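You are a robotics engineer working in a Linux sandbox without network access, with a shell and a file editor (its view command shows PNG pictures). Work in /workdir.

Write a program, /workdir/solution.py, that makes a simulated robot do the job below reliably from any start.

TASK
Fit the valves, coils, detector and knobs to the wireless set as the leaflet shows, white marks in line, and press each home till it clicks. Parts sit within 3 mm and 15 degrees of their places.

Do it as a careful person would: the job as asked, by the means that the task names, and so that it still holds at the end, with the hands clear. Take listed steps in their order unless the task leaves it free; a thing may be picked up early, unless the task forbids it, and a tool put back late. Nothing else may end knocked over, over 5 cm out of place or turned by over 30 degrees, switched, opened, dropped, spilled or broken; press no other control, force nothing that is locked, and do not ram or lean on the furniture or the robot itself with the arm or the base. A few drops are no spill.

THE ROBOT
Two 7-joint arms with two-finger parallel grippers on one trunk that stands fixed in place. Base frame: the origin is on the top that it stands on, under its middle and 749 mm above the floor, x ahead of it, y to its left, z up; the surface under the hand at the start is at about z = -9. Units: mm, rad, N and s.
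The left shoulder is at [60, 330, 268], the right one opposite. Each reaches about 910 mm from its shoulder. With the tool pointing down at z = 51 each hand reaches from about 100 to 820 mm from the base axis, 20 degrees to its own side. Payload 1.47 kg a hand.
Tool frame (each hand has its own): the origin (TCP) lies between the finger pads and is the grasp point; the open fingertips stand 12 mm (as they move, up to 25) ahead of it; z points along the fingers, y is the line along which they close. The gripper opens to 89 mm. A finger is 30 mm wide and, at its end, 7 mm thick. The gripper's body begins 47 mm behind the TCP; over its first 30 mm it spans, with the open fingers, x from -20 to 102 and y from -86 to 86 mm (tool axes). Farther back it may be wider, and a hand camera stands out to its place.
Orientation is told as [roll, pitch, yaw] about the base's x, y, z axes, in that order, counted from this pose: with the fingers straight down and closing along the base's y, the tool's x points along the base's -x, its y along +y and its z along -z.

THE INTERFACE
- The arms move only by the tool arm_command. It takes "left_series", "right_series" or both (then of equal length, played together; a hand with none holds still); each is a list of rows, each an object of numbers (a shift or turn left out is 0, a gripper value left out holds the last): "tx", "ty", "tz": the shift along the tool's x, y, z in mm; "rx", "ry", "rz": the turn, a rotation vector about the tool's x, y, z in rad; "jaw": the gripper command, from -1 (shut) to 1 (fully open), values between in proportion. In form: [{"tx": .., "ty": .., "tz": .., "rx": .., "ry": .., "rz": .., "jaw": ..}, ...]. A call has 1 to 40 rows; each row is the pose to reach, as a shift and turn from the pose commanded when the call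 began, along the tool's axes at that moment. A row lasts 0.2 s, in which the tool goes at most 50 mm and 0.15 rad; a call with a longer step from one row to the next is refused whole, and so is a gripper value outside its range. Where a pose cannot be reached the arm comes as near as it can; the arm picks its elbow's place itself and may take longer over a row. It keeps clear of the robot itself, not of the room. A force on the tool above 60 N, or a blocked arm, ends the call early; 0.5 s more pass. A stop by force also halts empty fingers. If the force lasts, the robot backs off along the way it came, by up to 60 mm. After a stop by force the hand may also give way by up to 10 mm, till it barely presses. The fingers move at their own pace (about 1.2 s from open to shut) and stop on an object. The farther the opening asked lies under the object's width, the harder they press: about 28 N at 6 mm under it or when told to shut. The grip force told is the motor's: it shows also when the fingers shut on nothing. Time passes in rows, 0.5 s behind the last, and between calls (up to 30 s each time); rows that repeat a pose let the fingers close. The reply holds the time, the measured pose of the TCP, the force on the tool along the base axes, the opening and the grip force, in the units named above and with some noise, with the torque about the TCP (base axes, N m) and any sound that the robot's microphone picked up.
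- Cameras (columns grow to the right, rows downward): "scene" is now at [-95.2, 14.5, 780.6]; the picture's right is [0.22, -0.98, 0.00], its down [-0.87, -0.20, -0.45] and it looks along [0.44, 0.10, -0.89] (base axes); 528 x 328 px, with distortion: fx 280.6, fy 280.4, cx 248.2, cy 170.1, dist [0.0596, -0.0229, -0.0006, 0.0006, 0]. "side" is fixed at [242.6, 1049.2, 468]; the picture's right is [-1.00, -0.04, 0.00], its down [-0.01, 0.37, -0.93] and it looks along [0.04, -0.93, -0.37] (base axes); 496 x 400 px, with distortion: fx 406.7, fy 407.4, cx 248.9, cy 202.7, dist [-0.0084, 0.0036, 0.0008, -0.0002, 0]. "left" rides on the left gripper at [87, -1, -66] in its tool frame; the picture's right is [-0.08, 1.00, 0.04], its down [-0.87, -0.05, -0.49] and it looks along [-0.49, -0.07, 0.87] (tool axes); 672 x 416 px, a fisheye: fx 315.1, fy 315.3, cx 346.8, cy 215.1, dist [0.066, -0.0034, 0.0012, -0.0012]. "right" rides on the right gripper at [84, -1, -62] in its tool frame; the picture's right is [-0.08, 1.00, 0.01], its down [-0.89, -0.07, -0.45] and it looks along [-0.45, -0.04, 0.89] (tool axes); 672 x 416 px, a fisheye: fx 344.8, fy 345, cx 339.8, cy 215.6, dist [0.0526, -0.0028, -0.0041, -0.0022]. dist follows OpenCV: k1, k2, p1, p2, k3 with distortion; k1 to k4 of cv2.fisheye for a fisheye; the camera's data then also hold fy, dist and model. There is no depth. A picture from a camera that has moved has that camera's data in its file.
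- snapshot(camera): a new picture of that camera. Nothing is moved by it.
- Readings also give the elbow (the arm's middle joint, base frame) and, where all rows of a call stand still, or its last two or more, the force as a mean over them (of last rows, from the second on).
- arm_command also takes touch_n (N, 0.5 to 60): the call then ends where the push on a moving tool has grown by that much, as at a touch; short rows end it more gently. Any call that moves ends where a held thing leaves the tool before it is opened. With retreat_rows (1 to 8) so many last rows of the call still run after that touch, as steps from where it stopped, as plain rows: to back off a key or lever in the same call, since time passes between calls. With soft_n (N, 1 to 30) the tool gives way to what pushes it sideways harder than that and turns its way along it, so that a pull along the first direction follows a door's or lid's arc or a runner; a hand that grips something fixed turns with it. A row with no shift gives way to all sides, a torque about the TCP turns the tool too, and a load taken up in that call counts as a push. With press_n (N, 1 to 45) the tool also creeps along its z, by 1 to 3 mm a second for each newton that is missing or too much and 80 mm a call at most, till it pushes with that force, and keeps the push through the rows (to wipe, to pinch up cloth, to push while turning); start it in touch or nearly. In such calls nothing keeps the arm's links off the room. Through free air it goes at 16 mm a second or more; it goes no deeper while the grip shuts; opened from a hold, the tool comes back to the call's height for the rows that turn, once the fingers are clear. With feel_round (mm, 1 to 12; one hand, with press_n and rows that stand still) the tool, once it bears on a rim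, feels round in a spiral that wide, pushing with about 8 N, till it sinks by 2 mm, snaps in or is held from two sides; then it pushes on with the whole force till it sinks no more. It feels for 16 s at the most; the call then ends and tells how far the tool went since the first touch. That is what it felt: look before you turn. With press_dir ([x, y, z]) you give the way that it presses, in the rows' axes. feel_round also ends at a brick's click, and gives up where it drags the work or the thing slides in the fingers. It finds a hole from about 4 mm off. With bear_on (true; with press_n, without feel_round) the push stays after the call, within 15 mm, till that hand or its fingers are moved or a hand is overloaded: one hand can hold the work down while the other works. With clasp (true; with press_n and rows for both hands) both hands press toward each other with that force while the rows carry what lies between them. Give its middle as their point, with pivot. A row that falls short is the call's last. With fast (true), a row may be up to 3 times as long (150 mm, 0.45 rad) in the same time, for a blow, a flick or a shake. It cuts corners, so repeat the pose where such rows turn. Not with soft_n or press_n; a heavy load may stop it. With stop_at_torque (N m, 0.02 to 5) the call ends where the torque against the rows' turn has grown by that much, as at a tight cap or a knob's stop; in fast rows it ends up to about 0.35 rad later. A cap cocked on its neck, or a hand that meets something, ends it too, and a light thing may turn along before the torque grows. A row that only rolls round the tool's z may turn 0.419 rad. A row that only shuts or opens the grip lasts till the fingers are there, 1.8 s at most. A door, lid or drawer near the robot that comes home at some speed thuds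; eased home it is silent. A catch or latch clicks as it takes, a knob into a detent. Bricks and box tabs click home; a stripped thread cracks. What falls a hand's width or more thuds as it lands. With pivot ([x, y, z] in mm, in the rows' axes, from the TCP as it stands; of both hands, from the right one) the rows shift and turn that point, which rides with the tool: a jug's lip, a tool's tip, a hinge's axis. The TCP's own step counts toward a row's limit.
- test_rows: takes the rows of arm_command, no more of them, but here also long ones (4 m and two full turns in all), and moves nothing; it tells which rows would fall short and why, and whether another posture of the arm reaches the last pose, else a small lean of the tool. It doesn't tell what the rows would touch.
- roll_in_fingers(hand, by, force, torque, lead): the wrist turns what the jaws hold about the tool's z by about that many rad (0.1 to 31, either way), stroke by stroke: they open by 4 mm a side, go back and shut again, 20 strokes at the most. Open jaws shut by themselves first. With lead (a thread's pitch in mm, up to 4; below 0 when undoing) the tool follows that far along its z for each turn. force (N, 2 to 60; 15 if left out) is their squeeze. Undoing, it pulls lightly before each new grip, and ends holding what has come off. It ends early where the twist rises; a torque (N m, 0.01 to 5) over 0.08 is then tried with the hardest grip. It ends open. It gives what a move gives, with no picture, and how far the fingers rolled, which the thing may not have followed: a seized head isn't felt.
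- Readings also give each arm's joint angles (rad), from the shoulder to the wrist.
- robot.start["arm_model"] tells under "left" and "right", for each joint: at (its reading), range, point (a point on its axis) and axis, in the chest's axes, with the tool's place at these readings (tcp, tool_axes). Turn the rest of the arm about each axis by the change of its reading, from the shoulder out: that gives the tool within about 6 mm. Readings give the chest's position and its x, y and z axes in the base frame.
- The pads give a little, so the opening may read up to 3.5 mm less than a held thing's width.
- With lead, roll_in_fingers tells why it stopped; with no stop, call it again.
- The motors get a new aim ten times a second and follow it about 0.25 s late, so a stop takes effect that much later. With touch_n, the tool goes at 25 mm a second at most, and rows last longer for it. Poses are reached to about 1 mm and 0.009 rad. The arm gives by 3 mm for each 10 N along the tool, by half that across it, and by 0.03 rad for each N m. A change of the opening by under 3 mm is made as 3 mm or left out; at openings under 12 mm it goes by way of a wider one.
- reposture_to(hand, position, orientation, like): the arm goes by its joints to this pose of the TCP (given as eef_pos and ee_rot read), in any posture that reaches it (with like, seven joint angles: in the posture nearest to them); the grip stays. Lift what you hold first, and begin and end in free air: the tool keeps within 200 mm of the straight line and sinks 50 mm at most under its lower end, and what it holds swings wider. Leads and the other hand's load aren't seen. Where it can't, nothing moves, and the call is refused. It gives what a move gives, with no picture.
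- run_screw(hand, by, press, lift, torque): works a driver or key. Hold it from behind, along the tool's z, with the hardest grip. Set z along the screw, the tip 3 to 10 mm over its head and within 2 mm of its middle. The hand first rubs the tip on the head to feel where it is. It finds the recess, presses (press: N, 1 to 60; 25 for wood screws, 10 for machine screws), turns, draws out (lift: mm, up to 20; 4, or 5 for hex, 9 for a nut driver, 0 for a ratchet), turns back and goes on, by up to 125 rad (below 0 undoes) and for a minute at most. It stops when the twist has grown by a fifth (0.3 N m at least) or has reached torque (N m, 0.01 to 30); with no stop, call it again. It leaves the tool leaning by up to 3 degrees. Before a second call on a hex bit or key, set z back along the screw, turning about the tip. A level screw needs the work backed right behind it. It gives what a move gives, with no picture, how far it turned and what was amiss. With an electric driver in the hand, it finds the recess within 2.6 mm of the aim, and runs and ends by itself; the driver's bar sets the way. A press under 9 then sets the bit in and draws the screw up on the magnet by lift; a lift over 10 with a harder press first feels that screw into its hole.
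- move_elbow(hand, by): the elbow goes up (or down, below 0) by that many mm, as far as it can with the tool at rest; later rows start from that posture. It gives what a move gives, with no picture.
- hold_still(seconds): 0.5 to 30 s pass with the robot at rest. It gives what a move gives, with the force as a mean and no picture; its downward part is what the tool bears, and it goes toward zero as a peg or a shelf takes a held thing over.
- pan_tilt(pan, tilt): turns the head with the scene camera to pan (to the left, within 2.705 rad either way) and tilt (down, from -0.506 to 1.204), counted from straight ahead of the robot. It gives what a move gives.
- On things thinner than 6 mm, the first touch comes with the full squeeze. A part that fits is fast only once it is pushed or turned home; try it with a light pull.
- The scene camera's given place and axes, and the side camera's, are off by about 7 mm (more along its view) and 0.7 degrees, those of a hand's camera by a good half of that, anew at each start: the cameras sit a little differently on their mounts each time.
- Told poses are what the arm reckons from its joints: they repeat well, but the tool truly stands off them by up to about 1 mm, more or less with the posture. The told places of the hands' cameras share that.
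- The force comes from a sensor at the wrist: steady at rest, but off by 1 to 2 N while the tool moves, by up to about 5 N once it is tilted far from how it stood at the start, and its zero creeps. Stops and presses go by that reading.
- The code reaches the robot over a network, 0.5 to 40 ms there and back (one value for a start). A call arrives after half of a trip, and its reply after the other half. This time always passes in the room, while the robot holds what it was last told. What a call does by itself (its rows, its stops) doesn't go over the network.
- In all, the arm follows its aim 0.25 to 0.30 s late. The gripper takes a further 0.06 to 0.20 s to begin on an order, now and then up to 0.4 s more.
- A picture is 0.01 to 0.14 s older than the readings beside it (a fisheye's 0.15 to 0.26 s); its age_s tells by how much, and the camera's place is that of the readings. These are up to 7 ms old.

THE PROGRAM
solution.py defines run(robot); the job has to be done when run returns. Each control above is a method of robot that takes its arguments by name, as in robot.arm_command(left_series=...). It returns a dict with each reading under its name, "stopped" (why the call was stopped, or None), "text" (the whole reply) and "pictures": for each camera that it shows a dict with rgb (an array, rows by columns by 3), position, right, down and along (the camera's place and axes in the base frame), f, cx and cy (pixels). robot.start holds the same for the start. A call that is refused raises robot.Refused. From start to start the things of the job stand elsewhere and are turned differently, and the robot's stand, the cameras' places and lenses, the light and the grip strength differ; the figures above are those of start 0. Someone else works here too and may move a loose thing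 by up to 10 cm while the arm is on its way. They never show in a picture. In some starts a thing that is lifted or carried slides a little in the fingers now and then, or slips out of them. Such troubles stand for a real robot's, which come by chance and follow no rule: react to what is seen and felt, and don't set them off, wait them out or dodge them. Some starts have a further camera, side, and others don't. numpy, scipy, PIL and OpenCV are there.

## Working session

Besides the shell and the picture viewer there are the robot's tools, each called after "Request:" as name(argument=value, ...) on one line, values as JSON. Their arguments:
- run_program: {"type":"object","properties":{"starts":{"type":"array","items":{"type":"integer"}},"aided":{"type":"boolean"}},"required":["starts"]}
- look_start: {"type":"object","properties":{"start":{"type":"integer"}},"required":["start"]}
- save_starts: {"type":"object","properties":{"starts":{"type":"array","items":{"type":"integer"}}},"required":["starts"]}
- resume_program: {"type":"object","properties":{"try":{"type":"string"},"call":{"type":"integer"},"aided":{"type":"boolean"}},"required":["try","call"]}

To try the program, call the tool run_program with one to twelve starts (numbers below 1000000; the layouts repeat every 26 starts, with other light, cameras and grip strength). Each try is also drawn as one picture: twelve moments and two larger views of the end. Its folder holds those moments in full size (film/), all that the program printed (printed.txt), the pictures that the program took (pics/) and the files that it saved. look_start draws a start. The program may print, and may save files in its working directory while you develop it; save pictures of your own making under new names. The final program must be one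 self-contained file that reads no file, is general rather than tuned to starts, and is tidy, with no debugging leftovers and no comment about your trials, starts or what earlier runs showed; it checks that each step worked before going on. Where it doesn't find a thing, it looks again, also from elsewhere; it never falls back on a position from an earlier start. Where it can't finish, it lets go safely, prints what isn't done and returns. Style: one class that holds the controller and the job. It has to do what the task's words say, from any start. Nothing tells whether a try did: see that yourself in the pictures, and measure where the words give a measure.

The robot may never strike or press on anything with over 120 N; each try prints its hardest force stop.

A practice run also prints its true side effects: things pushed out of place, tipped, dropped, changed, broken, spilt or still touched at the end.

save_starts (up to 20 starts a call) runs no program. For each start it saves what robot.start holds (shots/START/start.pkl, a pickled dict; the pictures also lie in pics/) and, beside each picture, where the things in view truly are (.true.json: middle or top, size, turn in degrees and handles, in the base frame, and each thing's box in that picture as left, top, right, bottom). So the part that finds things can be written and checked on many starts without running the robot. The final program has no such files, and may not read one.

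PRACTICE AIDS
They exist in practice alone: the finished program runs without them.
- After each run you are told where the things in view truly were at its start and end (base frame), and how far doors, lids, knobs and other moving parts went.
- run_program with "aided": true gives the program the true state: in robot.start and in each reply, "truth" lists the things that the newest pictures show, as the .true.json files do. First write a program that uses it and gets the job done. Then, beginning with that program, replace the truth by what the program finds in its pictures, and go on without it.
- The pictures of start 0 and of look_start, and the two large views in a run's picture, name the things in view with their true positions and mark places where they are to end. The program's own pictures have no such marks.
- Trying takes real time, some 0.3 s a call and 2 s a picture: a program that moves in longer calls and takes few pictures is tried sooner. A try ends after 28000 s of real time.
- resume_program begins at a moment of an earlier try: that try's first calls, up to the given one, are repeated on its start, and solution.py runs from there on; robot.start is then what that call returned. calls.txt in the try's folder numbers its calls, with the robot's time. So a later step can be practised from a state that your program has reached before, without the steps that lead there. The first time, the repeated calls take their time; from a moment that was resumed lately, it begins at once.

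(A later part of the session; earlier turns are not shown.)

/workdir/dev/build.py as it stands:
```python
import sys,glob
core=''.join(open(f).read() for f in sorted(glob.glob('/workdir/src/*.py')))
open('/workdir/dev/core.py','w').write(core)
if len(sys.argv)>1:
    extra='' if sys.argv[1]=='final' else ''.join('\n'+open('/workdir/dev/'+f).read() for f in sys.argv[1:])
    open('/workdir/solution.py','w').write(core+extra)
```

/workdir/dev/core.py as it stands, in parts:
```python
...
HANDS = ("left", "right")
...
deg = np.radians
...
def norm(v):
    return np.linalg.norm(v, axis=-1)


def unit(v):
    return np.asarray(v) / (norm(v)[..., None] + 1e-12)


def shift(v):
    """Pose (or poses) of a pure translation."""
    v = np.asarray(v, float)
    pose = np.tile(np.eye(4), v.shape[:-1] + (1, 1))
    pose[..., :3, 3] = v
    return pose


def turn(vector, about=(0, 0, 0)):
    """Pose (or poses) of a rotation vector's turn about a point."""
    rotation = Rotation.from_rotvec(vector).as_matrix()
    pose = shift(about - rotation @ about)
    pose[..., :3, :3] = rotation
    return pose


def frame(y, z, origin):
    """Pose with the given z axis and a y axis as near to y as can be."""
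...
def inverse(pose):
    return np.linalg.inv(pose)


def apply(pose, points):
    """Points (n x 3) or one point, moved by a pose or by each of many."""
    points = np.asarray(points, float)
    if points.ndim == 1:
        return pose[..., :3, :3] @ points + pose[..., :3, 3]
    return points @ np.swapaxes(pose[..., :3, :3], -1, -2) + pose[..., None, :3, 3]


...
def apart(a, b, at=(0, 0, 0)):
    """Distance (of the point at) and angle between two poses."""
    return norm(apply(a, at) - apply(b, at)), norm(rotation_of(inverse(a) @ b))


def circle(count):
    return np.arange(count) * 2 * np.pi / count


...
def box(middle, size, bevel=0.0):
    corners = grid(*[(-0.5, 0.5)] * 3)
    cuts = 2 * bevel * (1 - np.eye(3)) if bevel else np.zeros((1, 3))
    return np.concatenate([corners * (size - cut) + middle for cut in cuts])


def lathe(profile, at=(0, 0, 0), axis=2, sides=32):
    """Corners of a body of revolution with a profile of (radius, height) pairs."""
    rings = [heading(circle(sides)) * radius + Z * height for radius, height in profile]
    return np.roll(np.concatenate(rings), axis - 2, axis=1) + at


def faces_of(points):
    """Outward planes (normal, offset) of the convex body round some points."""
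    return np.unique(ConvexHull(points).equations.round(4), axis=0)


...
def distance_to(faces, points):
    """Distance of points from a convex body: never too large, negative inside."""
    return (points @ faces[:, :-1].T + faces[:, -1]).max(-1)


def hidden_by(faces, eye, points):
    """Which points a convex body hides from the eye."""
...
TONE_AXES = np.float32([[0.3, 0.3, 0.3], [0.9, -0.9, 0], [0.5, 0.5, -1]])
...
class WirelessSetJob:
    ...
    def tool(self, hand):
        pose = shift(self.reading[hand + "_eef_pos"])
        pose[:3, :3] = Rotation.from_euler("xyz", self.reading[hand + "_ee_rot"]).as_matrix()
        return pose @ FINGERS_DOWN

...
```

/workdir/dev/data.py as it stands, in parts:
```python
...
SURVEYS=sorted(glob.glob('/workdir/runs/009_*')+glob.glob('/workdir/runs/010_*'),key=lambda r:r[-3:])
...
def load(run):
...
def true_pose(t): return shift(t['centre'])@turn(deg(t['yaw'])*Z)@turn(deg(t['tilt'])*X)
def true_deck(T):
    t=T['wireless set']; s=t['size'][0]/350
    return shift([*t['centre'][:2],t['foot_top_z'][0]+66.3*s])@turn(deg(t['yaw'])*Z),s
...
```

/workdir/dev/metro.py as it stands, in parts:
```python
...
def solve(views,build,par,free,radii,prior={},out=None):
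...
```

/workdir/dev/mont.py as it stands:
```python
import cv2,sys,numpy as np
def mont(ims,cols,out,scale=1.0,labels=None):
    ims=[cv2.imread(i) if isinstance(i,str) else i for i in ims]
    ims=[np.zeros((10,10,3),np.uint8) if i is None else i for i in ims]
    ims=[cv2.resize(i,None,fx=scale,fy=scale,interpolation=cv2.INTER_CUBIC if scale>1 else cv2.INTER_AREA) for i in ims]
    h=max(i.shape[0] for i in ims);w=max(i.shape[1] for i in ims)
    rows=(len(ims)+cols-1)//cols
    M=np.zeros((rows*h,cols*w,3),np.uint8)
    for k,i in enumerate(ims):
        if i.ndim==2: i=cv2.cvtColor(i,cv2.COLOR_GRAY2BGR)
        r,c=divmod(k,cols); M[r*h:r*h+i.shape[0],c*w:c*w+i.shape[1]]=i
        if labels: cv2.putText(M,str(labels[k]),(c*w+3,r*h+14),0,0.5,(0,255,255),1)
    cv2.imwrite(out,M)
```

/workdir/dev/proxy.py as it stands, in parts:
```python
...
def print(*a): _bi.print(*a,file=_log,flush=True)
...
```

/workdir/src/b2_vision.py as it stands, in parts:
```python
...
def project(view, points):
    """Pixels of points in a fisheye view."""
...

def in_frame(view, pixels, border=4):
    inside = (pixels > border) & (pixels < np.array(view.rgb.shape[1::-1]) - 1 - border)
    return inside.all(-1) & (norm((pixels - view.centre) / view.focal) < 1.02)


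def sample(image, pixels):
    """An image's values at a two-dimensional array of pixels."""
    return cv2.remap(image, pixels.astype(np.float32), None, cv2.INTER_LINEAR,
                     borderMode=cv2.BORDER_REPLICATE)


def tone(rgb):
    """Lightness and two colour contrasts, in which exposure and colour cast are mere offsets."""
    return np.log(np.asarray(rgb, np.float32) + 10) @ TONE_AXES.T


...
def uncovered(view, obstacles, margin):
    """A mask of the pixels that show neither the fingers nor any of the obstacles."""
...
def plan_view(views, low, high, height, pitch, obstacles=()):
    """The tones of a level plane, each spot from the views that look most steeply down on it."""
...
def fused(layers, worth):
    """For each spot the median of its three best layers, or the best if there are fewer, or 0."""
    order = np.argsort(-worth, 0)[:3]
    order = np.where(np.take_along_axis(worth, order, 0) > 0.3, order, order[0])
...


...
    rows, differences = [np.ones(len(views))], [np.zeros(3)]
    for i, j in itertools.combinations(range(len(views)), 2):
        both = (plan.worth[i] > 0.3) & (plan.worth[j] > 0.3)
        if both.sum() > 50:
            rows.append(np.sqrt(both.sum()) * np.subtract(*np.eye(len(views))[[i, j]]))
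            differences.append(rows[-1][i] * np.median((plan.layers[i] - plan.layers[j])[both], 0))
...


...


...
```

View /workdir/v/a.png

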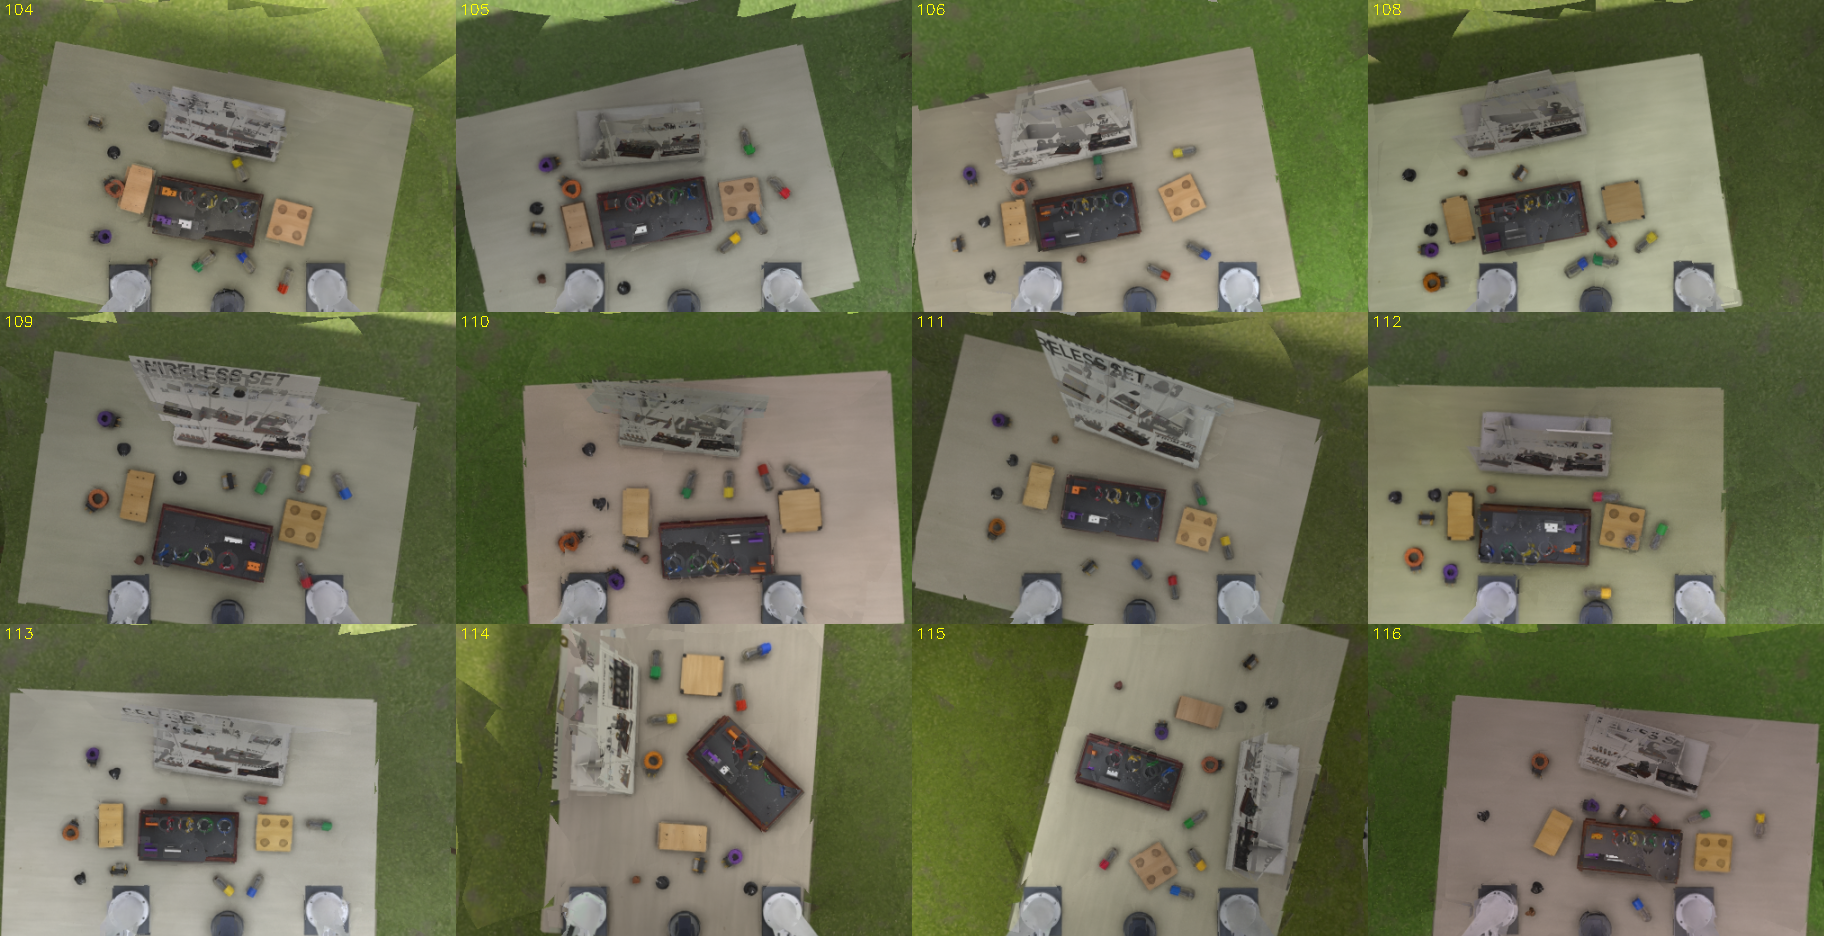

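```bash
cd /workdir && cat > src/b1_things.py <<'EOF'
# ---------------------------------------------------------------- the things, at nominal size

# Lightness, red over green and yellow over blue, as logarithms against the table top.
TONE_AXES = np.float32([[0.3, 0.3, 0.3], [0.9, -0.9, 0], [0.5, 0.5, -1]])
TONES = {"white": (0.4, 0, -0.1), "black": (-0.75, 0, -0.1), "deck": (-0.55, 0, -0.12),
         "red": (-0.5, 0.85, 0.4), "yellow": (-0.15, 0.1, 1.05), "green": (-0.5, -0.7, -0.05),
         "blue": (-0.38, -0.35, -0.92), "orange": (-0.35, 0.45, 0.62), "purple": (-0.5, 0.24, -0.55),
         "brown": (-0.52, 0.27, 0.24), "wood": (-0.07, 0.15, 0.3), "brass": (-0.3, 0.12, 0.4),
         "glass": (-0.2, 0, -0.06), "hole": (-0.3, 0, 0)}
VALVE_SOCKETS = {"red": (-56, 44, 0), "yellow": (6, 44, 0), "green": (68, 44, 0), "blue": (130, 44, 0)}
PLUG_SOCKETS = {"white": (-56, -36, 12.7), "purple": (-125, -36, 12.7), "orange": (-125, 44, 12.7)}
DIALS = (14, -38, 0), (130, -38, 0)
SMALL_SHAFT = (72, -38, 0)
DECK_HEIGHT = 66.3


def solid(material, points, edged=True, hides=True):
    """A convex piece of a thing: edged if its outline shows, hides if it covers what is behind."""
    return Record(material=material, points=points, edged=edged,
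                  faces=faces_of(points) if hides else None)


def mark(material, points):
    return solid(material, points, hides=False)


def scaled(model, scale):
    return [solid(piece.material, piece.points * scale, piece.edged, piece.faces is not None)
            for piece in model]


def set_model():
    """The set, from the middle of its deck, with y towards the row of valves."""
    model = [solid("deck", box((0, 0, -0.3), (336, 166, 0.2)), edged=False, hides=False)]
    for colour, at in VALVE_SOCKETS.items():
        model += [mark(colour, lathe([(24.5, 0.2)], at)),
                  solid("black", lathe([(18, 0), (18, 16.2)], at, sides=16), edged=False),
                  mark("white", lathe([(18.5, 16.7)], at)), mark("black", lathe([(15.4, 16.8)], at)),
                  mark("white", box(at - 23.2 * Y + 0.4 * Z, (2.6, 13.9, 0)))]
    for colour, at in PLUG_SOCKETS.items():
        pin = 16 if colour == "white" else 9
        model.append(solid(colour, box(at - 6.35 * Z, (2 * pin + 22, 22, 12.7), 0.5)))
        model += [mark("black", lathe([(2.25, 0.05)], at + x * X, sides=12)) for x in (-pin, pin)]
    for at in DIALS:
        model.append(mark("white", np.array([(0, 23.45, 0), (-4.3, 32.2, 0), (4.3, 32.2, 0)]) + at))
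        model += [mark("white", apply(turn(deg(angle) * Z), box(26 * Y, (1.2, 4.3, 0))) + at)
                  for angle in range(-120, 121, 15) if angle]
    return model


def pins(half_span):
    return [solid("brass", lathe([(2, 0), (2, -10), (1.2, -12)], x * X, sides=12))
            for x in (-half_span, half_span)]


def tuning_knob_model():
    return [solid("black", lathe([(22, 0), (22, 3.5), (20, 6)])),
            solid("black", lathe([(13.3, 6), (13.3, 23), (12.5, 24)])),
            mark("white", box((0, 5.5, 24.1), (2.6, 9.9, 0))),
            mark("white", box((0, 18.2, 6.1), (2.6, 8.5, 0)))]


def small_knob_model():
    return [solid("brown", lathe([(12, 0), (12, 21.4), (8, 23.4)]))]


def detector_model():
    posts = [solid("brass", box((x, 0, 23.5), (5, 16, 19), 0.8)) for x in (-17.5, 17.5)]
    tube = solid("glass", lathe([(7, -15), (7, 15)], 24 * Z, axis=0, sides=12), edged=False)
    return [solid("black", box(7 * Z, (50, 18, 14), 0.8)), tube] + posts + pins(16)


def coil_model(colour, radius):
    middle = (radius + 12) * Z
    holes = [mark("hole", lathe([(radius - 12, y)], middle, axis=1)) for y in (-8.05, 8.05)]
    return [solid(colour, lathe([(radius, -8), (radius, 8)], middle, axis=1)),
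            solid("black", box(7 * Z, (34, 18, 14), 0.8))] + holes + pins(9)


def valve_model(colour):
    bulb = [(13.3, 30), (17.5, 54), (18, 60), (17.8, 66), (16.1, 72), (13, 77), (8, 81), (2, 83)]
    return [solid(colour, lathe([(13.3, 0), (14.8, 1.5), (14.8, 30)])),
            solid("glass", lathe(bulb, sides=24))]


EOF
python3 - <<'EOF'
s=open('/workdir/src/b2_vision.py').read()
s=s.replace('''TONE_AXES = np.float32([[0.3, 0.3, 0.3], [0.9, -0.9, 0], [0.5, 0.5, -1]])


''','')
s=s.replace('''    return np.median(np.take_along_axis(layers, order[..., None], 0), 0)
''','''    tones = np.median(np.take_along_axis(layers, order[..., None], 0), 0)
    return tones * (worth.max(0) > 0.1)[..., None]
''').replace('or the best if there are fewer."""','or the best if there are fewer, or 0."""')
s=s[:s.index('def even_out')]+'''def even_out(views):
    """Finds the casts with which the views agree and the table top has the tone zero."""
    plan = plan_view(views, (0, -700), (900, 700), 0, 15)
    rows, differences = [np.ones(len(views))], [np.zeros(3)]
    for i, j in itertools.combinations(range(len(views)), 2):
        both = (plan.worth[i] > 0.3) & (plan.worth[j] > 0.3)
        if both.sum() > 50:
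            rows.append(np.sqrt(both.sum()) * np.subtract(*np.eye(len(views))[[i, j]]))
            differences.append(rows[-1][i] * np.median((plan.layers[i] - plan.layers[j])[both], 0))
    casts = np.linalg.lstsq(rows, differences, rcond=None)[0]
    near = (abs(plan.points - 320 * X) < 300).all(2)
    tones = fused(plan.layers - casts[:, None, None], plan.worth)[near]
    alike = norm(tones - tones[:, None]) < 0.06
    table = tones[alike[alike.sum(1).argmax()]].mean(0)
    for view, cast in zip(views, casts):
        view.cast = view.cast + cast + table


def template(model, pose, pitch, way):
    """A model seen along a way on the plane z = 0, as weights for the tones and their square."""
    pieces = [(apply(pose, piece.points), TONES[piece.material]) for piece in model]
    pieces.sort(key=lambda piece: -piece[0].mean(0) @ way)
    flats = [(points - points[:, 2:] * way / way[2])[:, 1::-1] * 3 / pitch for points, _ in pieces]
    half = (abs(np.concatenate(flats)).max(0) / 3 + 8 / pitch).astype(int) + 1
    canvas = np.zeros((*(6 * half[::-1] + 3), 4), np.float32)
    for flat, (_, colour) in zip(flats, pieces):
        corners = (flat + 3 * half + 1).round().astype(np.int32)
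        cv2.fillConvexPoly(canvas, cv2.convexHull(corners), (*colour, 1))
    canvas = cv2.GaussianBlur(canvas, (0, 0), 2.2)[1::3, 1::3]
    tones, cover = canvas[..., :3], canvas[..., 3]
    rim = cv2.dilate(cover, cv2.getStructuringElement(cv2.MORPH_ELLIPSE, (int(12 / pitch) | 1,) * 2))
    weight = (0.6 * cover + 0.4 * rim)[..., None]
    return np.dstack([2 * weight * tones, -weight]) / (weight * tones ** 2).sum()


def matches(plan, model, poses, count=4, way=-Z):
    """The best places in a plan for a model in any of the poses, as (score up to 1, pose)."""
    image = np.dstack([plan.tones, (plan.tones ** 2).sum(2)]).astype(np.float32)
    best, which = np.full(image.shape[:2], -1, np.float32), np.zeros(image.shape[:2], int)
    for index, pose in enumerate(shift(-plan.points[0, 0] * Z) @ poses):
        weights = template(model, pose, plan.pitch, way)
        padded = np.pad(image, [(size // 2,) * 2 for size in weights.shape[:2]] + [(0, 0)])
        score = cv2.matchTemplate(padded, weights, cv2.TM_CCORR)
        which[score > best], best = index, np.maximum(score, best)
    found = []
    for _ in range(count):
        spot = np.unravel_index(best.argmax(), best.shape)
        found.append((float(best[spot]), shift(plan.points[spot] * (1, 1, 0)) @ poses[which[spot]]))
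        best[norm(plan.points - plan.points[spot]) < 25] = -1
    return found


def outline(view, model, pose, obstacles, shortest):
    """Visible points on the outlines of a model's pieces, their tangents and their pieces."""
    eye = apply(inverse(pose), view.camera[:3, 3])
    rows = [np.zeros((0, 7))]
    for index, piece in enumerate(model):
        if not piece.edged:
            continue
        rays = piece.points - eye
        local = rays @ frame(view.camera[:3, 1] @ pose[:3, :3], rays.mean(0), 0)[:3, :3]
        flat = local[:, :2] / local[:, 2:] * view.focal
        ring = cv2.convexHull(flat.astype(np.float32), returnPoints=False)[:, 0]
        ring = np.r_[ring, ring[0]]
        run = np.r_[0, np.cumsum(norm(np.diff(flat[ring], axis=0)))]
        if run[-1] > shortest:
            count = int(np.clip(run[-1] / 3, 6, 80))
            at = np.interp((np.arange(count) + 0.5) * run[-1] / count, run, np.arange(len(run)))
            a, b = piece.points[ring[at.astype(int)]], piece.points[ring[at.astype(int) + 1]]
            rows.append(np.c_[a + (b - a) * (at % 1)[:, None], unit(b - a), np.full(count, index)])
    rows = np.concatenate(rows)
    rows = rows[in_frame(view, project(view, apply(pose, rows[:, :3])))]
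    for index, piece in enumerate(model):
        if piece.faces is not None:
            rows = rows[(rows[:, 6] == index) | ~hidden_by(piece.faces, eye, rows[:, :3])]
    for thing in view.fingers + list(obstacles):
        rows = rows[~hidden_by(thing.faces @ pose, eye, rows[:, :3])]
    return apply(pose, rows[:, :3]), rows[:, 3:6] @ pose[:3, :3].T, rows[:, 6].astype(int)


def edges(view, model, pose, reach, obstacles=()):
    """Where a view shows edges within reach (pixels) of a model's outline.

    For each point of the outline: how far out its edge lies, how clear that edge is, and by
    how many pixels the point goes outward for each millimetre that it is moved.
    """
    points, tangents, pieces = outline(view, model, pose, obstacles, 6 * reach)
    found = Record(points=points, pieces=pieces, slopes=points, gaps=0.0 * pieces, clear=0.0 * pieces)
    if not len(points):
        return found
    pixels = project(view, points)
    rates = (project(view, points[:, None] + 0.01 * np.eye(3)) - pixels[:, None]) / 0.01
    along = unit((tangents[:, None] @ rates)[:, 0])
    normals = along[:, ::-1] * (1, -1)
    offsets = np.arange(-reach - 2, reach + 2.1, 0.5)
    lines = pixels[:, None] + normals[:, None] * offsets[:, None]
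    rgb = np.mean([sample(view.rgb, lines + side * along[:, None]) for side in (-1, 0, 1)], 0)
    tones, light, offsets = tone(rgb), rgb ** 2.2, offsets[2:-1] - 0.25
    steps, rises = tones[:, :-3] - tones[:, 3:], light[:, :-3] - light[:, 3:]
    wanted = unit(np.array([TONES[piece.material] for piece in model]) * (0.6, 1, 1))[pieces]
    vague = np.array([piece.material in ("glass", "hole") for piece in model])[pieces]
    strength = np.where(vague[:, None], 0.5 * norm(steps), (steps @ wanted[..., None])[..., 0])
    peak = np.arange(len(points)), (strength / (1 + (offsets / reach) ** 2)).argmax(1)
    rise = (rises @ unit(rises[peak])[..., None])[..., 0] * (abs(offsets - offsets[peak[1], None]) < 1.8)
    share = np.maximum(rise - 0.5 * rise.max(1, keepdims=True), 1e-9)
    found.slopes, found.gaps = (rates @ normals[..., None])[..., 0], share @ offsets / share.sum(1)
    found.clear = np.clip(strength[peak] / 0.06 - 0.3, 0, 1) * (abs(found.gaps) < reach)
    return found


def twist_rows(found, pivot):
    """Pixels outward for a shift and for a turn about the pivot, for each edge."""
    return np.c_[found.slopes, np.cross(found.points - pivot, found.slopes)]


def robust_step(rows, gaps, clear, reach, spread, so_far):
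    """The step that closes most gaps while the sum of all steps stays within its spread."""
    step, prior = np.zeros(len(spread)), (0.6 * reach / np.asarray(spread)) ** 2
    for width in (1.0, 0.5, 0.3, 0.3):
        weighted = rows.T * clear / (1 + ((rows @ step - gaps) / (width * reach)) ** 2) ** 2
        step = np.linalg.solve(weighted @ rows + np.diag(prior), weighted @ gaps - prior * so_far)
    return step


def fit(views, model, pose, spread, reaches, obstacles=()):
    """Lays a model's outline on the edges in some views; gives the pose and the share that fits.

    spread tells how far the pose may be off: three shifts and three turns, in base axes.
    """
    middle, so_far = model[0].points.mean(0), np.zeros(6)
    for reach in reaches:
        found = [edges(view, model, pose, reach, obstacles) for view in views]
        pivot = apply(pose, middle)
        rows = np.concatenate([twist_rows(some, pivot) for some in found])
        gaps, clear = np.concatenate([(some.gaps, some.clear) for some in found], 1)
        step = robust_step(rows, gaps, clear, reach, spread, so_far)
        pose, so_far = shift(step[:3]) @ turn(step[3:], pivot) @ pose, so_far + step
    return pose, (clear * (abs(rows @ step - gaps) < 1.2)).sum() / (len(gaps) + 5)


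def calibrate(views, mounts, deck, scale, reaches):
    """Fits the deck's pose, the set's scale and the cameras' mounts to views of the set."""
    spread = np.r_[20, 20, 20, 1e-5, 1e-5, 0.1, 0.05, np.tile([3, 3, 3, 0.006, 0.006, 0.006], 2),
                   np.full(3 * len(views), 0.5)]
    so_far, mounts = np.zeros(len(spread)), dict(mounts)
    for reach in reaches:
        model, rows, found = scaled(set_model(), scale), [], []
        for index, view in enumerate(views):
            own, mount = slice(19 + 3 * index, 22 + 3 * index), 7 + 6 * HANDS.index(view.hand)
            view.camera = shift(so_far[own]) @ view.tool @ mounts[view.hand]
            found.append(edges(view, model, deck, reach))
            block = np.zeros((len(found[-1].gaps), len(spread)))
            block[:, :6] = twist_rows(found[-1], deck[:3, 3])
            block[:, 6] = (found[-1].slopes * (found[-1].points - deck[:3, 3])).sum(1)
            block[:, mount:mount + 6] = (-twist_rows(found[-1], view.camera[:3, 3])
                                         @ np.kron(np.eye(2), view.camera[:3, :3]))
            block[:, own] = -found[-1].slopes
            rows.append(block)
        gaps, clear = np.concatenate([(some.gaps, some.clear) for some in found], 1)
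        step = robust_step(np.concatenate(rows), gaps, clear, reach, spread, so_far)
        deck, scale = shift(step[:3]) @ turn(step[3:6], deck[:3, 3]) @ deck, scale * (1 + step[6])
        for hand, change in zip(HANDS, step[7:19].reshape(2, 6)):
            mounts[hand] = mounts[hand] @ shift(change[:3]) @ turn(change[3:])
        so_far += step
    for view in views:
        view.camera = view.tool @ mounts[view.hand]
    return mounts, deck, scale, np.mean(clear * (abs(gaps) < 1.2))


'''
open('/workdir/src/b2_vision.py','w').write(s)
EOF
cat >> dev/data.py <<'EOF'
def overlay(v,items,z=2,crop=True,obstacles=(),reach=3):
    im=cv2.resize(np.clip(v.rgb,0,255).astype(np.uint8)[...,::-1],None,fx=z,fy=z,interpolation=cv2.INTER_CUBIC); U=[]
    for model,pose in items:
        e=edges(v,model,pose,reach,obstacles); u=project(v,e.points); U.append(u)
        for p,g,c in zip(u,e.gaps,e.clear): cv2.circle(im,tuple(np.round((p+.5)*z-.5).astype(int)),1,(0,255,0) if c>.5 and abs(g)<1.2 else (0,0,255),-1)
    U=np.concatenate(U[:1] if crop==1 else U)
    if crop and len(U):
        lo=np.maximum(U.min(0)-25,0).astype(int)*z; hi=(U.max(0)+25).astype(int)*z; im=im[lo[1]:hi[1],lo[0]:hi[0]]
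    return im
EOF
cat > dev/t2.py <<'EOF'
from data import *
from multiprocessing import Pool
cv2.setNumThreads(1)
def one(run):
    D=load(run); V=[v for v in D.views if v.tag=='survey']; t0=time.time()
    even_out(V); td,ts=true_deck(D.truth)
    P=plan_view(V,(0,-700),(900,700),65,5)
    res=[(*matches(P,scaled(set_model(),s),shift(61*Z)@turn(circle(90)[:,None]*Z),1)[0],s) for s in(.96,1.04)]
    sc,deck,s=max(res,key=lambda r:r[0]); t1=time.time()
    e0=(deck-td)[:3,3]
    mounts,deck,s,sup=calibrate(V,D.mount,deck,s,(10,8,6,4,3,2)); e1=(deck-td)[:3,3]; s1=s;t2=time.time()
    V2=[v for v in D.views if v.tag in('survey','set')]
    m2,deck,s,sup2=calibrate(V2,mounts,deck,s,(5,3,2,2)); e2=(deck-td)[:3,3]
    dm=lambda a,b:np.concatenate([(inverse(a[h])@b[h])[:3,3] for h in HANDS])
    pickle.dump((m2,deck,s),open(run+'/cal.pk','wb'))
    np.set_printoptions(precision=1)
    return f"{run[-3:]} m{sc:.2f} {e0} | {sup:.2f} {e1} {s1-ts:.3f} | {sup2:.2f} {e2} {s-ts:.3f} {np.degrees(apart(deck,td)[1]):.1f} {dm(D.mount,m2)} {abs(dm(mounts,m2)).max():.1f} t {t1-t0:.0f} {t2-t1:.0f} {time.time()-t2:.0f}"
for l in Pool(2).imap(one,SURVEYS): print(l,flush=True)
EOF
python3 dev/build.py; cd dev; OMP_NUM_THREADS=1 python3 t2.py
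```

```text
104 m0.73 [1.  2.  2.8] | 0.91 [0.1 0.2 0.1] -0.000 | 0.89 [0.1 0.3 0.4] -0.000 0.5 [-6.5 -2.6 -2.4 -0.9  1.1  0.7] 1.0 t 2 1 1
105 m0.64 [295.  104.   -2.6] | 0.11 [295.5 108.4  -8.3] -0.074 | 0.10 [295.  108.3  -7.5] -0.070 176.3 [ 2.2 -1.   1.2  0.3 -3.7 -2.6] 1.6 t 2 1 1
106 m0.52 [339.  171.   -0.3] | 0.07 [333.  175.   -2.2] 0.030 | 0.07 [332.1 174.9  -1.6] 0.034 5.5 [-1.5  2.   0.7  0.9  0.1  0.6] 0.5 t 2 1 1
108 m0.70 [343.  124.   -4.7] | 0.12 [336.9 120.2   6.2] -0.016 | 0.12 [336.7 120.5   7.9] -0.012 1.1 [ 0.8 -1.1 -0.6 -1.1  0.8 -1. ] 1.1 t 2 1 1
109 m0.68 [-2.   4.  -7.4] | 0.94 [-0.   0.9  1.6] -0.000 | 0.90 [-0.1  0.7  1.2] -0.001 0.2 [ 2.5 -1.5  1.5 -2.3 -2.1  0. ] 1.7 t 2 1 1
110 m0.76 [-1.  -2.   0.9] | 0.92 [ 0.7 -0.7  2. ] -0.001 | 0.90 [ 0.3 -0.6  1.2] -0.001 0.4 [ 2.1  5.6  3.3  1.2 -1.6 -2.6] 1.4 t 2 1 1
111 m0.78 [0.  0.  4.7] | 0.93 [ 0.  -0.8  0.8] 0.003 | 0.90 [ 0.1 -0.5  1. ] 0.003 0.3 [ 1.7  2.6  7.7  2.1  1.4 -6.9] 1.0 t 2 1 1
112 m0.61 [-5.   2.  -3.9] | 0.92 [-1.3 -0.4  0.7] -0.004 | 0.89 [-1.1 -0.5  0.8] -0.004 0.0 [ 1.2 -0.4 -1.5 -0.2  0.1  1.6] 1.2 t 2 1 1
113 m0.53 [-1.  -1.  -0.9] | 0.92 [ 0.4 -0.6 -0.1] 0.000 | 0.90 [ 0.4 -0.8  0.1] 0.000 0.4 [ 0.7  1.3 -2.9 -3.6  2.2  0.3] 0.6 t 2 1 1
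114 m0.71 [ 2.   1.  -1.9] | 0.93 [0.7 1.  0.5] -0.001 | 0.91 [0.4 0.9 1.1] -0.002 0.0 [-4.6  3.5 -6.5 -2.9  1.8  3.3] 0.6 t 2 1 1
115 m0.69 [ 2.  -1.   0.7] | 0.91 [-1.5 -0.5  4.4] -0.001 | 0.90 [-1.  -0.7  1.7] 0.000 0.2 [ 0.2  2.1  2.5  2.6 -2.1  5.1] 2.3 t 2 1 1
116 m0.70 [-1.  -2.   3.5] | 0.92 [-0.1  0.2  2.2] -0.001 | 0.89 [-0.   0.1  1.5] -0.000 0.5 [ 3.8  5.7 -1.9  0.8 -0.6  3.4] 1.1 t 2 1 1
117 m0.55 [329. -78.  -2.] | 0.09 [328.2 -72.   -0.6] -0.078 | 0.09 [328.5 -70.8  -1.2] -0.088 5.1 [-1.2  1.7  1.2  0.4 -2.9 -1.4] 1.2 t 2 1 1
118 m0.64 [ 358.  -115.    -3.4] | 0.10 [ 360.6 -113.5   -4.2] -0.016 | 0.11 [ 360.7 -113.7   -1.7] -0.019 179.0 [-3.1  0.8 -2.2  0.5  1.1 -1.4] 1.6 t 2 1 1
119 m0.71 [-1.   1.  -3.9] | 0.90 [0.4 0.3 1. ] -0.001 | 0.89 [0.3 0.3 0.1] -0.001 0.3 [ 1.8  1.2  0.4 -1.9  0.2  4.8] 1.7 t 2 1 1
120 m0.65 [-3.   2.   3.1] | 0.94 [-0.1  0.1  1.1] 0.002 | 0.89 [-0.1  0.2  0.9] 0.002 0.2 [-0.  -0.3 -2.1 -4.1  0.7  4.6] 1.2 t 2 1 1
121 m0.72 [-2.  -1.  -5.3] | 0.93 [0.2 0.1 2.1] -0.001 | 0.90 [0.1 0.2 0.8] -0.000 0.3 [ 2.8  1.1  2.  -1.  -1.1  4. ] 0.9 t 2 1 1
122 m0.75 [-2.   0.  -4.2] | 0.92 [-0.9 -0.3 -0.5] 0.001 | 0.89 [-0.7 -0.1  0.3] 0.000 0.0 [-1.8  0.3 -3.5  2.5 -1.5 -1.9] 2.7 t 2 1 1
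123 m0.76 [-3.   3.   2.2] | 0.91 [0.6 0.2 0. ] 0.001 | 0.88 [0.5 0.2 0.4] 0.001 0.5 [-1.2  1.3  0.1 -0.5  0.1  1.8] 0.9 t 2 1 1
124 m0.59 [ 1.  -1.  -1.1] | 0.93 [ 0.4 -0.2 -0.4] -0.000 | 0.90 [ 0.3 -0.5  0.4] -0.001 0.2 [-0.2  0.6 -0.1  0.4 -2.2 -0.7] 1.2 t 2 1 1
125 m0.75 [-6.   2.  -8.5] | 0.93 [-0.4 -0.1 -2.7] 0.001 | 0.89 [-0.   0.  -0.1] 0.001 0.1 [-1.7  0.4 -7.1 -0.5 -0.4 -1.7] 2.5 t 2 1 1
126 m0.73 [-1.   2.  -3.7] | 0.93 [0.2 0.6 0.8] 0.001 | 0.89 [0.1 0.5 0.9] 0.000 0.3 [ 1.  -2.8 -6.1 -4.2  0.2 10. ] 1.0 t 2 1 1
127 m0.69 [1.  0.  1.8] | 0.93 [ 0.1  1.1 -2.9] 0.002 | 0.89 [ 0.4  0.4 -0.2] 0.001 0.2 [-0.4 -0.3 -5.1 -0.4  2.8 -3.3] 2.9 t 2 1 1
129 m0.74 [ 1.   0.  -4.8] | 0.93 [ 1.   0.2 -0.2] -0.001 | 0.90 [0.7 0.1 0.6] -0.002 0.1 [ 2.5 -2.5 -2.2  0.3 -1.9 -3.3] 1.0 t 2 1 1
```

```bash
cd /workdir && python3 - <<'EOF'
s=open('/workdir/src/b2_vision.py').read()
s=s.replace('''def template(model''','''def table_top(plan):
    """The sides of the table top: they lie round the largest stretch that has its tone."""
    plain = (norm(plan.tones * (0.4, 1, 1)) < 0.08) & (plan.worth.max(0) > 0.1)
    plain = cv2.morphologyEx(np.uint8(plain), cv2.MORPH_OPEN, np.ones((3, 3)))
    _, labels, stats, _ = cv2.connectedComponentsWithStats(plain)
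    areas = np.r_[0, stats[1:, cv2.CC_STAT_AREA]]
    return faces_of(plan.points[areas[labels] > 0.1 * areas.max()][:, :2])


def template(model''')
s=s.replace('''def in_frame(''','''def rays_through(view, pixels):
    flat, angles = (pixels - view.centre) / view.focal, np.linspace(0, 1.4, 200)
    angle = np.interp(norm(flat), angles * np.polyval(view.bend, angles ** 2), angles)[:, None]
    return np.c_[unit(flat) * np.sin(angle), np.cos(angle)] @ view.camera[:3, :3].T


def in_frame(''')
s+='''def shared_features(views):
    """The places of print and other patterns that two of the views show."""
    sift, matcher = cv2.SIFT_create(1200, contrastThreshold=0.02), cv2.BFMatcher(crossCheck=True)
    seen, places = [], []
    for view in views:
        grey = np.uint8(np.clip(view.rgb.mean(2) * 150 / np.exp(view.cast[0] / 0.9), 0, 255))
        keys, looks = sift.detectAndCompute(grey, np.uint8(uncovered(view, [], 4)))
        if len(keys) > 1:
            seen.append((view.camera[:3, 3], rays_through(view, cv2.KeyPoint_convert(keys)), looks))
    for (eye, rays, looks), (other_eye, other_rays, other_looks) in itertools.combinations(seen, 2):
        i, j = np.array([(m.queryIdx, m.trainIdx) for m in matcher.match(looks, other_looks)]).T
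        across = np.cross(rays[i], other_rays[j])
        depth = (np.cross(other_eye - eye, other_rays[j]) * across).sum(1) / (norm(across) ** 2 + 1e-9)
        meet = (abs(unit(across) @ (other_eye - eye)) < 1.5) & (norm(across) > 0.15) & (depth > 80)
        places.append(eye + rays[i][meet] * depth[meet, None])
    return np.concatenate(places)


'''
open('/workdir/src/b2_vision.py','w').write(s)
s=open('/workdir/dev/t2.py').read()
s=s.replace("    res=[","    top=table_top(plan_view(V,(-50,-900),(1150,900),0,10)); P.tones[distance_to(top,P.points[...,:2])>10]=0\n    res=[").replace("(m2,deck,s),","(m2,deck,s,top),").replace(": print(l,",": print(l[:90],")
open('/workdir/dev/t2.py','w').write(s)
EOF
cat >> dev/data.py <<'EOF'
def loadcal(run):
    D=load(run); D.mounts,D.deck,D.scale,D.top=pickle.load(open(run+'/cal.pk','rb'))
    for v in D.views: v.camera=v.tool@D.mounts[v.hand]
    D.survey=[v for v in D.views if v.tag=='survey']; even_out(D.survey); D.table=D.deck[2,3]-DECK_HEIGHT*D.scale
    return D
from multiprocessing import Pool
cv2.setNumThreads(1)
EOF
cat > dev/t3.py <<'EOF'
from data import *
def one(run):
    D=loadcal(run); t0=time.time(); P=shared_features(D.survey); t=D.truth['leaflet']; W=t['size'][0]
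    pickle.dump(P,open(run+'/feat.pk','wb'))
    L=apply(inverse(true_pose(t)),P[P[:,2]>D.table+25])+[0,0,t['size'][2]/2]
    im=np.zeros((130,300,3),np.uint8); k=180/W
    cv2.rectangle(im,(10,125),(190,int(125-t['size'][2]*k)),(0,90,0)); cv2.rectangle(im,(int(250-t['size'][1]/2*k),125),(int(250+t['size'][1]/2*k),int(125-t['size'][2]*k)),(0,90,0))
    L=L[(abs(L[:,0])<W*.56)&(abs(L[:,1])<W*.28)]
    for x,y,z in L: cv2.circle(im,(int(100+x*k),int(125-z*k)),0,(255,255,255)); cv2.circle(im,(int(250+y*k),int(125-z*k)),0,(0,255,255))
    c=np.array([.7,-W*.22])
    for w in(25,12,6,3): m=abs(np.polyval(c,L[:,2])-L[:,1])<w; c=np.polyfit(L[m,2],L[m,1],1)
    return im,np.r_[m.sum(),(~m).sum(),c[0],c[1]/W,L[m,0].min()/W,L[m,0].max()/W,L[m,2].max()/W,time.time()-t0]
R=Pool(2).map(one,SURVEYS); A=np.array([r[1] for r in R]); np.set_printoptions(precision=3); print(A.min(0),np.median(A,0),A.max(0),sep='\n')
mont([r[0] for r in R],4,'../v/a.png',1,[r[-3:] for r in SURVEYS])
EOF
python3 dev/build.py; cd dev; export OMP_NUM_THREADS=1; python3 t2.py | awk '{printf "%s ", $0; if (NR%2==0) print ""}' | cut -c1-200; python3 t3.py
```

```text
104 m0.73 [1.  2.  2.8] | 0.91 [0.1 0.2 0.1] -0.000 | 0.89 [0.1 0.3 0.4] -0.000 0.5 [-6.5  105 m0.64 [295.  104.   -2.6] | 0.11 [295.5 108.4  -8.3] -0.074 | 0.10 [295.  108.3  -7.5] 
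106 m0.52 [339.  156.   -0.3] | 0.07 [340.  161.3   0.1] 0.007 | 0.07 [340.3 160.1   1. ]  108 m0.54 [313.  109.   -4.7] | 0.10 [314.6 108.4 -10.8] -0.037 | 0.09 [315.2 108.1 -10.4] 
109 m0.68 [-2.   4.  -7.4] | 0.94 [-0.   0.9  1.6] -0.000 | 0.90 [-0.1  0.7  1.2] -0.001 0 110 m0.76 [-1.  -2.   0.9] | 0.92 [ 0.7 -0.7  2. ] -0.001 | 0.90 [ 0.3 -0.6  1.2] -0.001 0 
111 m0.78 [0.  0.  4.7] | 0.93 [ 0.  -0.8  0.8] 0.003 | 0.90 [ 0.1 -0.5  1. ] 0.003 0.3 [  112 m0.61 [-5.   2.  -3.9] | 0.92 [-1.3 -0.4  0.7] -0.004 | 0.89 [-1.1 -0.5  0.8] -0.004 0 
113 m0.53 [-1.  -1.  -0.9] | 0.92 [ 0.4 -0.6 -0.1] 0.000 | 0.90 [ 0.4 -0.8  0.1] 0.000 0.4 114 m0.71 [ 2.   1.  -1.9] | 0.93 [0.7 1.  0.5] -0.001 | 0.91 [0.4 0.9 1.1] -0.002 0.0 [-4 
115 m0.69 [ 2.  -1.   0.7] | 0.91 [-1.5 -0.5  4.4] -0.001 | 0.90 [-1.  -0.7  1.7] 0.000 0. 116 m0.70 [-1.  -2.   3.5] | 0.92 [-0.1  0.2  2.2] -0.001 | 0.89 [-0.   0.1  1.5] -0.000 0 
117 m0.55 [329. -78.  -2.] | 0.09 [328.2 -72.   -0.6] -0.078 | 0.09 [328.5 -70.8  -1.2] -0 118 m0.64 [ 358.  -115.    -3.4] | 0.10 [ 360.6 -113.5   -4.2] -0.016 | 0.11 [ 360.7 -113. 
119 m0.71 [-1.   1.  -3.9] | 0.90 [0.4 0.3 1. ] -0.001 | 0.89 [0.3 0.3 0.1] -0.001 0.3 [ 1 120 m0.65 [-3.   2.   3.1] | 0.94 [-0.1  0.1  1.1] 0.002 | 0.89 [-0.1  0.2  0.9] 0.002 0.2 
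121 m0.72 [-2.  -1.  -5.3] | 0.93 [0.2 0.1 2.1] -0.001 | 0.90 [0.1 0.2 0.8] -0.000 0.3 [ 2 122 m0.75 [-2.   0.  -4.2] | 0.92 [-0.9 -0.3 -0.5] 0.001 | 0.89 [-0.7 -0.1  0.3] 0.000 0.0 
123 m0.76 [-3.   3.   2.2] | 0.91 [0.6 0.2 0. ] 0.001 | 0.88 [0.5 0.2 0.4] 0.001 0.5 [-1.2 124 m0.59 [ 1.  -1.  -1.1] | 0.93 [ 0.4 -0.2 -0.4] -0.000 | 0.90 [ 0.3 -0.5  0.4] -0.001 0 
125 m0.75 [-6.   2.  -8.5] | 0.93 [-0.4 -0.1 -2.7] 0.001 | 0.89 [-0.   0.  -0.1] 0.001 0.1 126 m0.73 [-1.   2.  -3.7] | 0.93 [0.2 0.6 0.8] 0.001 | 0.89 [0.1 0.5 0.9] 0.000 0.3 [ 1.  
127 m0.69 [1.  0.  1.8] | 0.93 [ 0.1  1.1 -2.9] 0.002 | 0.89 [ 0.4  0.4 -0.2] 0.001 0.2 [- 129 m0.74 [ 1.   0.  -4.8] | 0.93 [ 1.   0.2 -0.2] -0.001 | 0.90 [0.7 0.1 0.6] -0.002 0.1  
[33.    48.     0.541 -0.259 -0.501  0.23   0.426  1.558]
[754.    231.5     0.573  -0.236  -0.475   0.465   0.623   2.445]
[1129.     491.       0.624   -0.211   -0.391    0.503    0.659    4.092]
```

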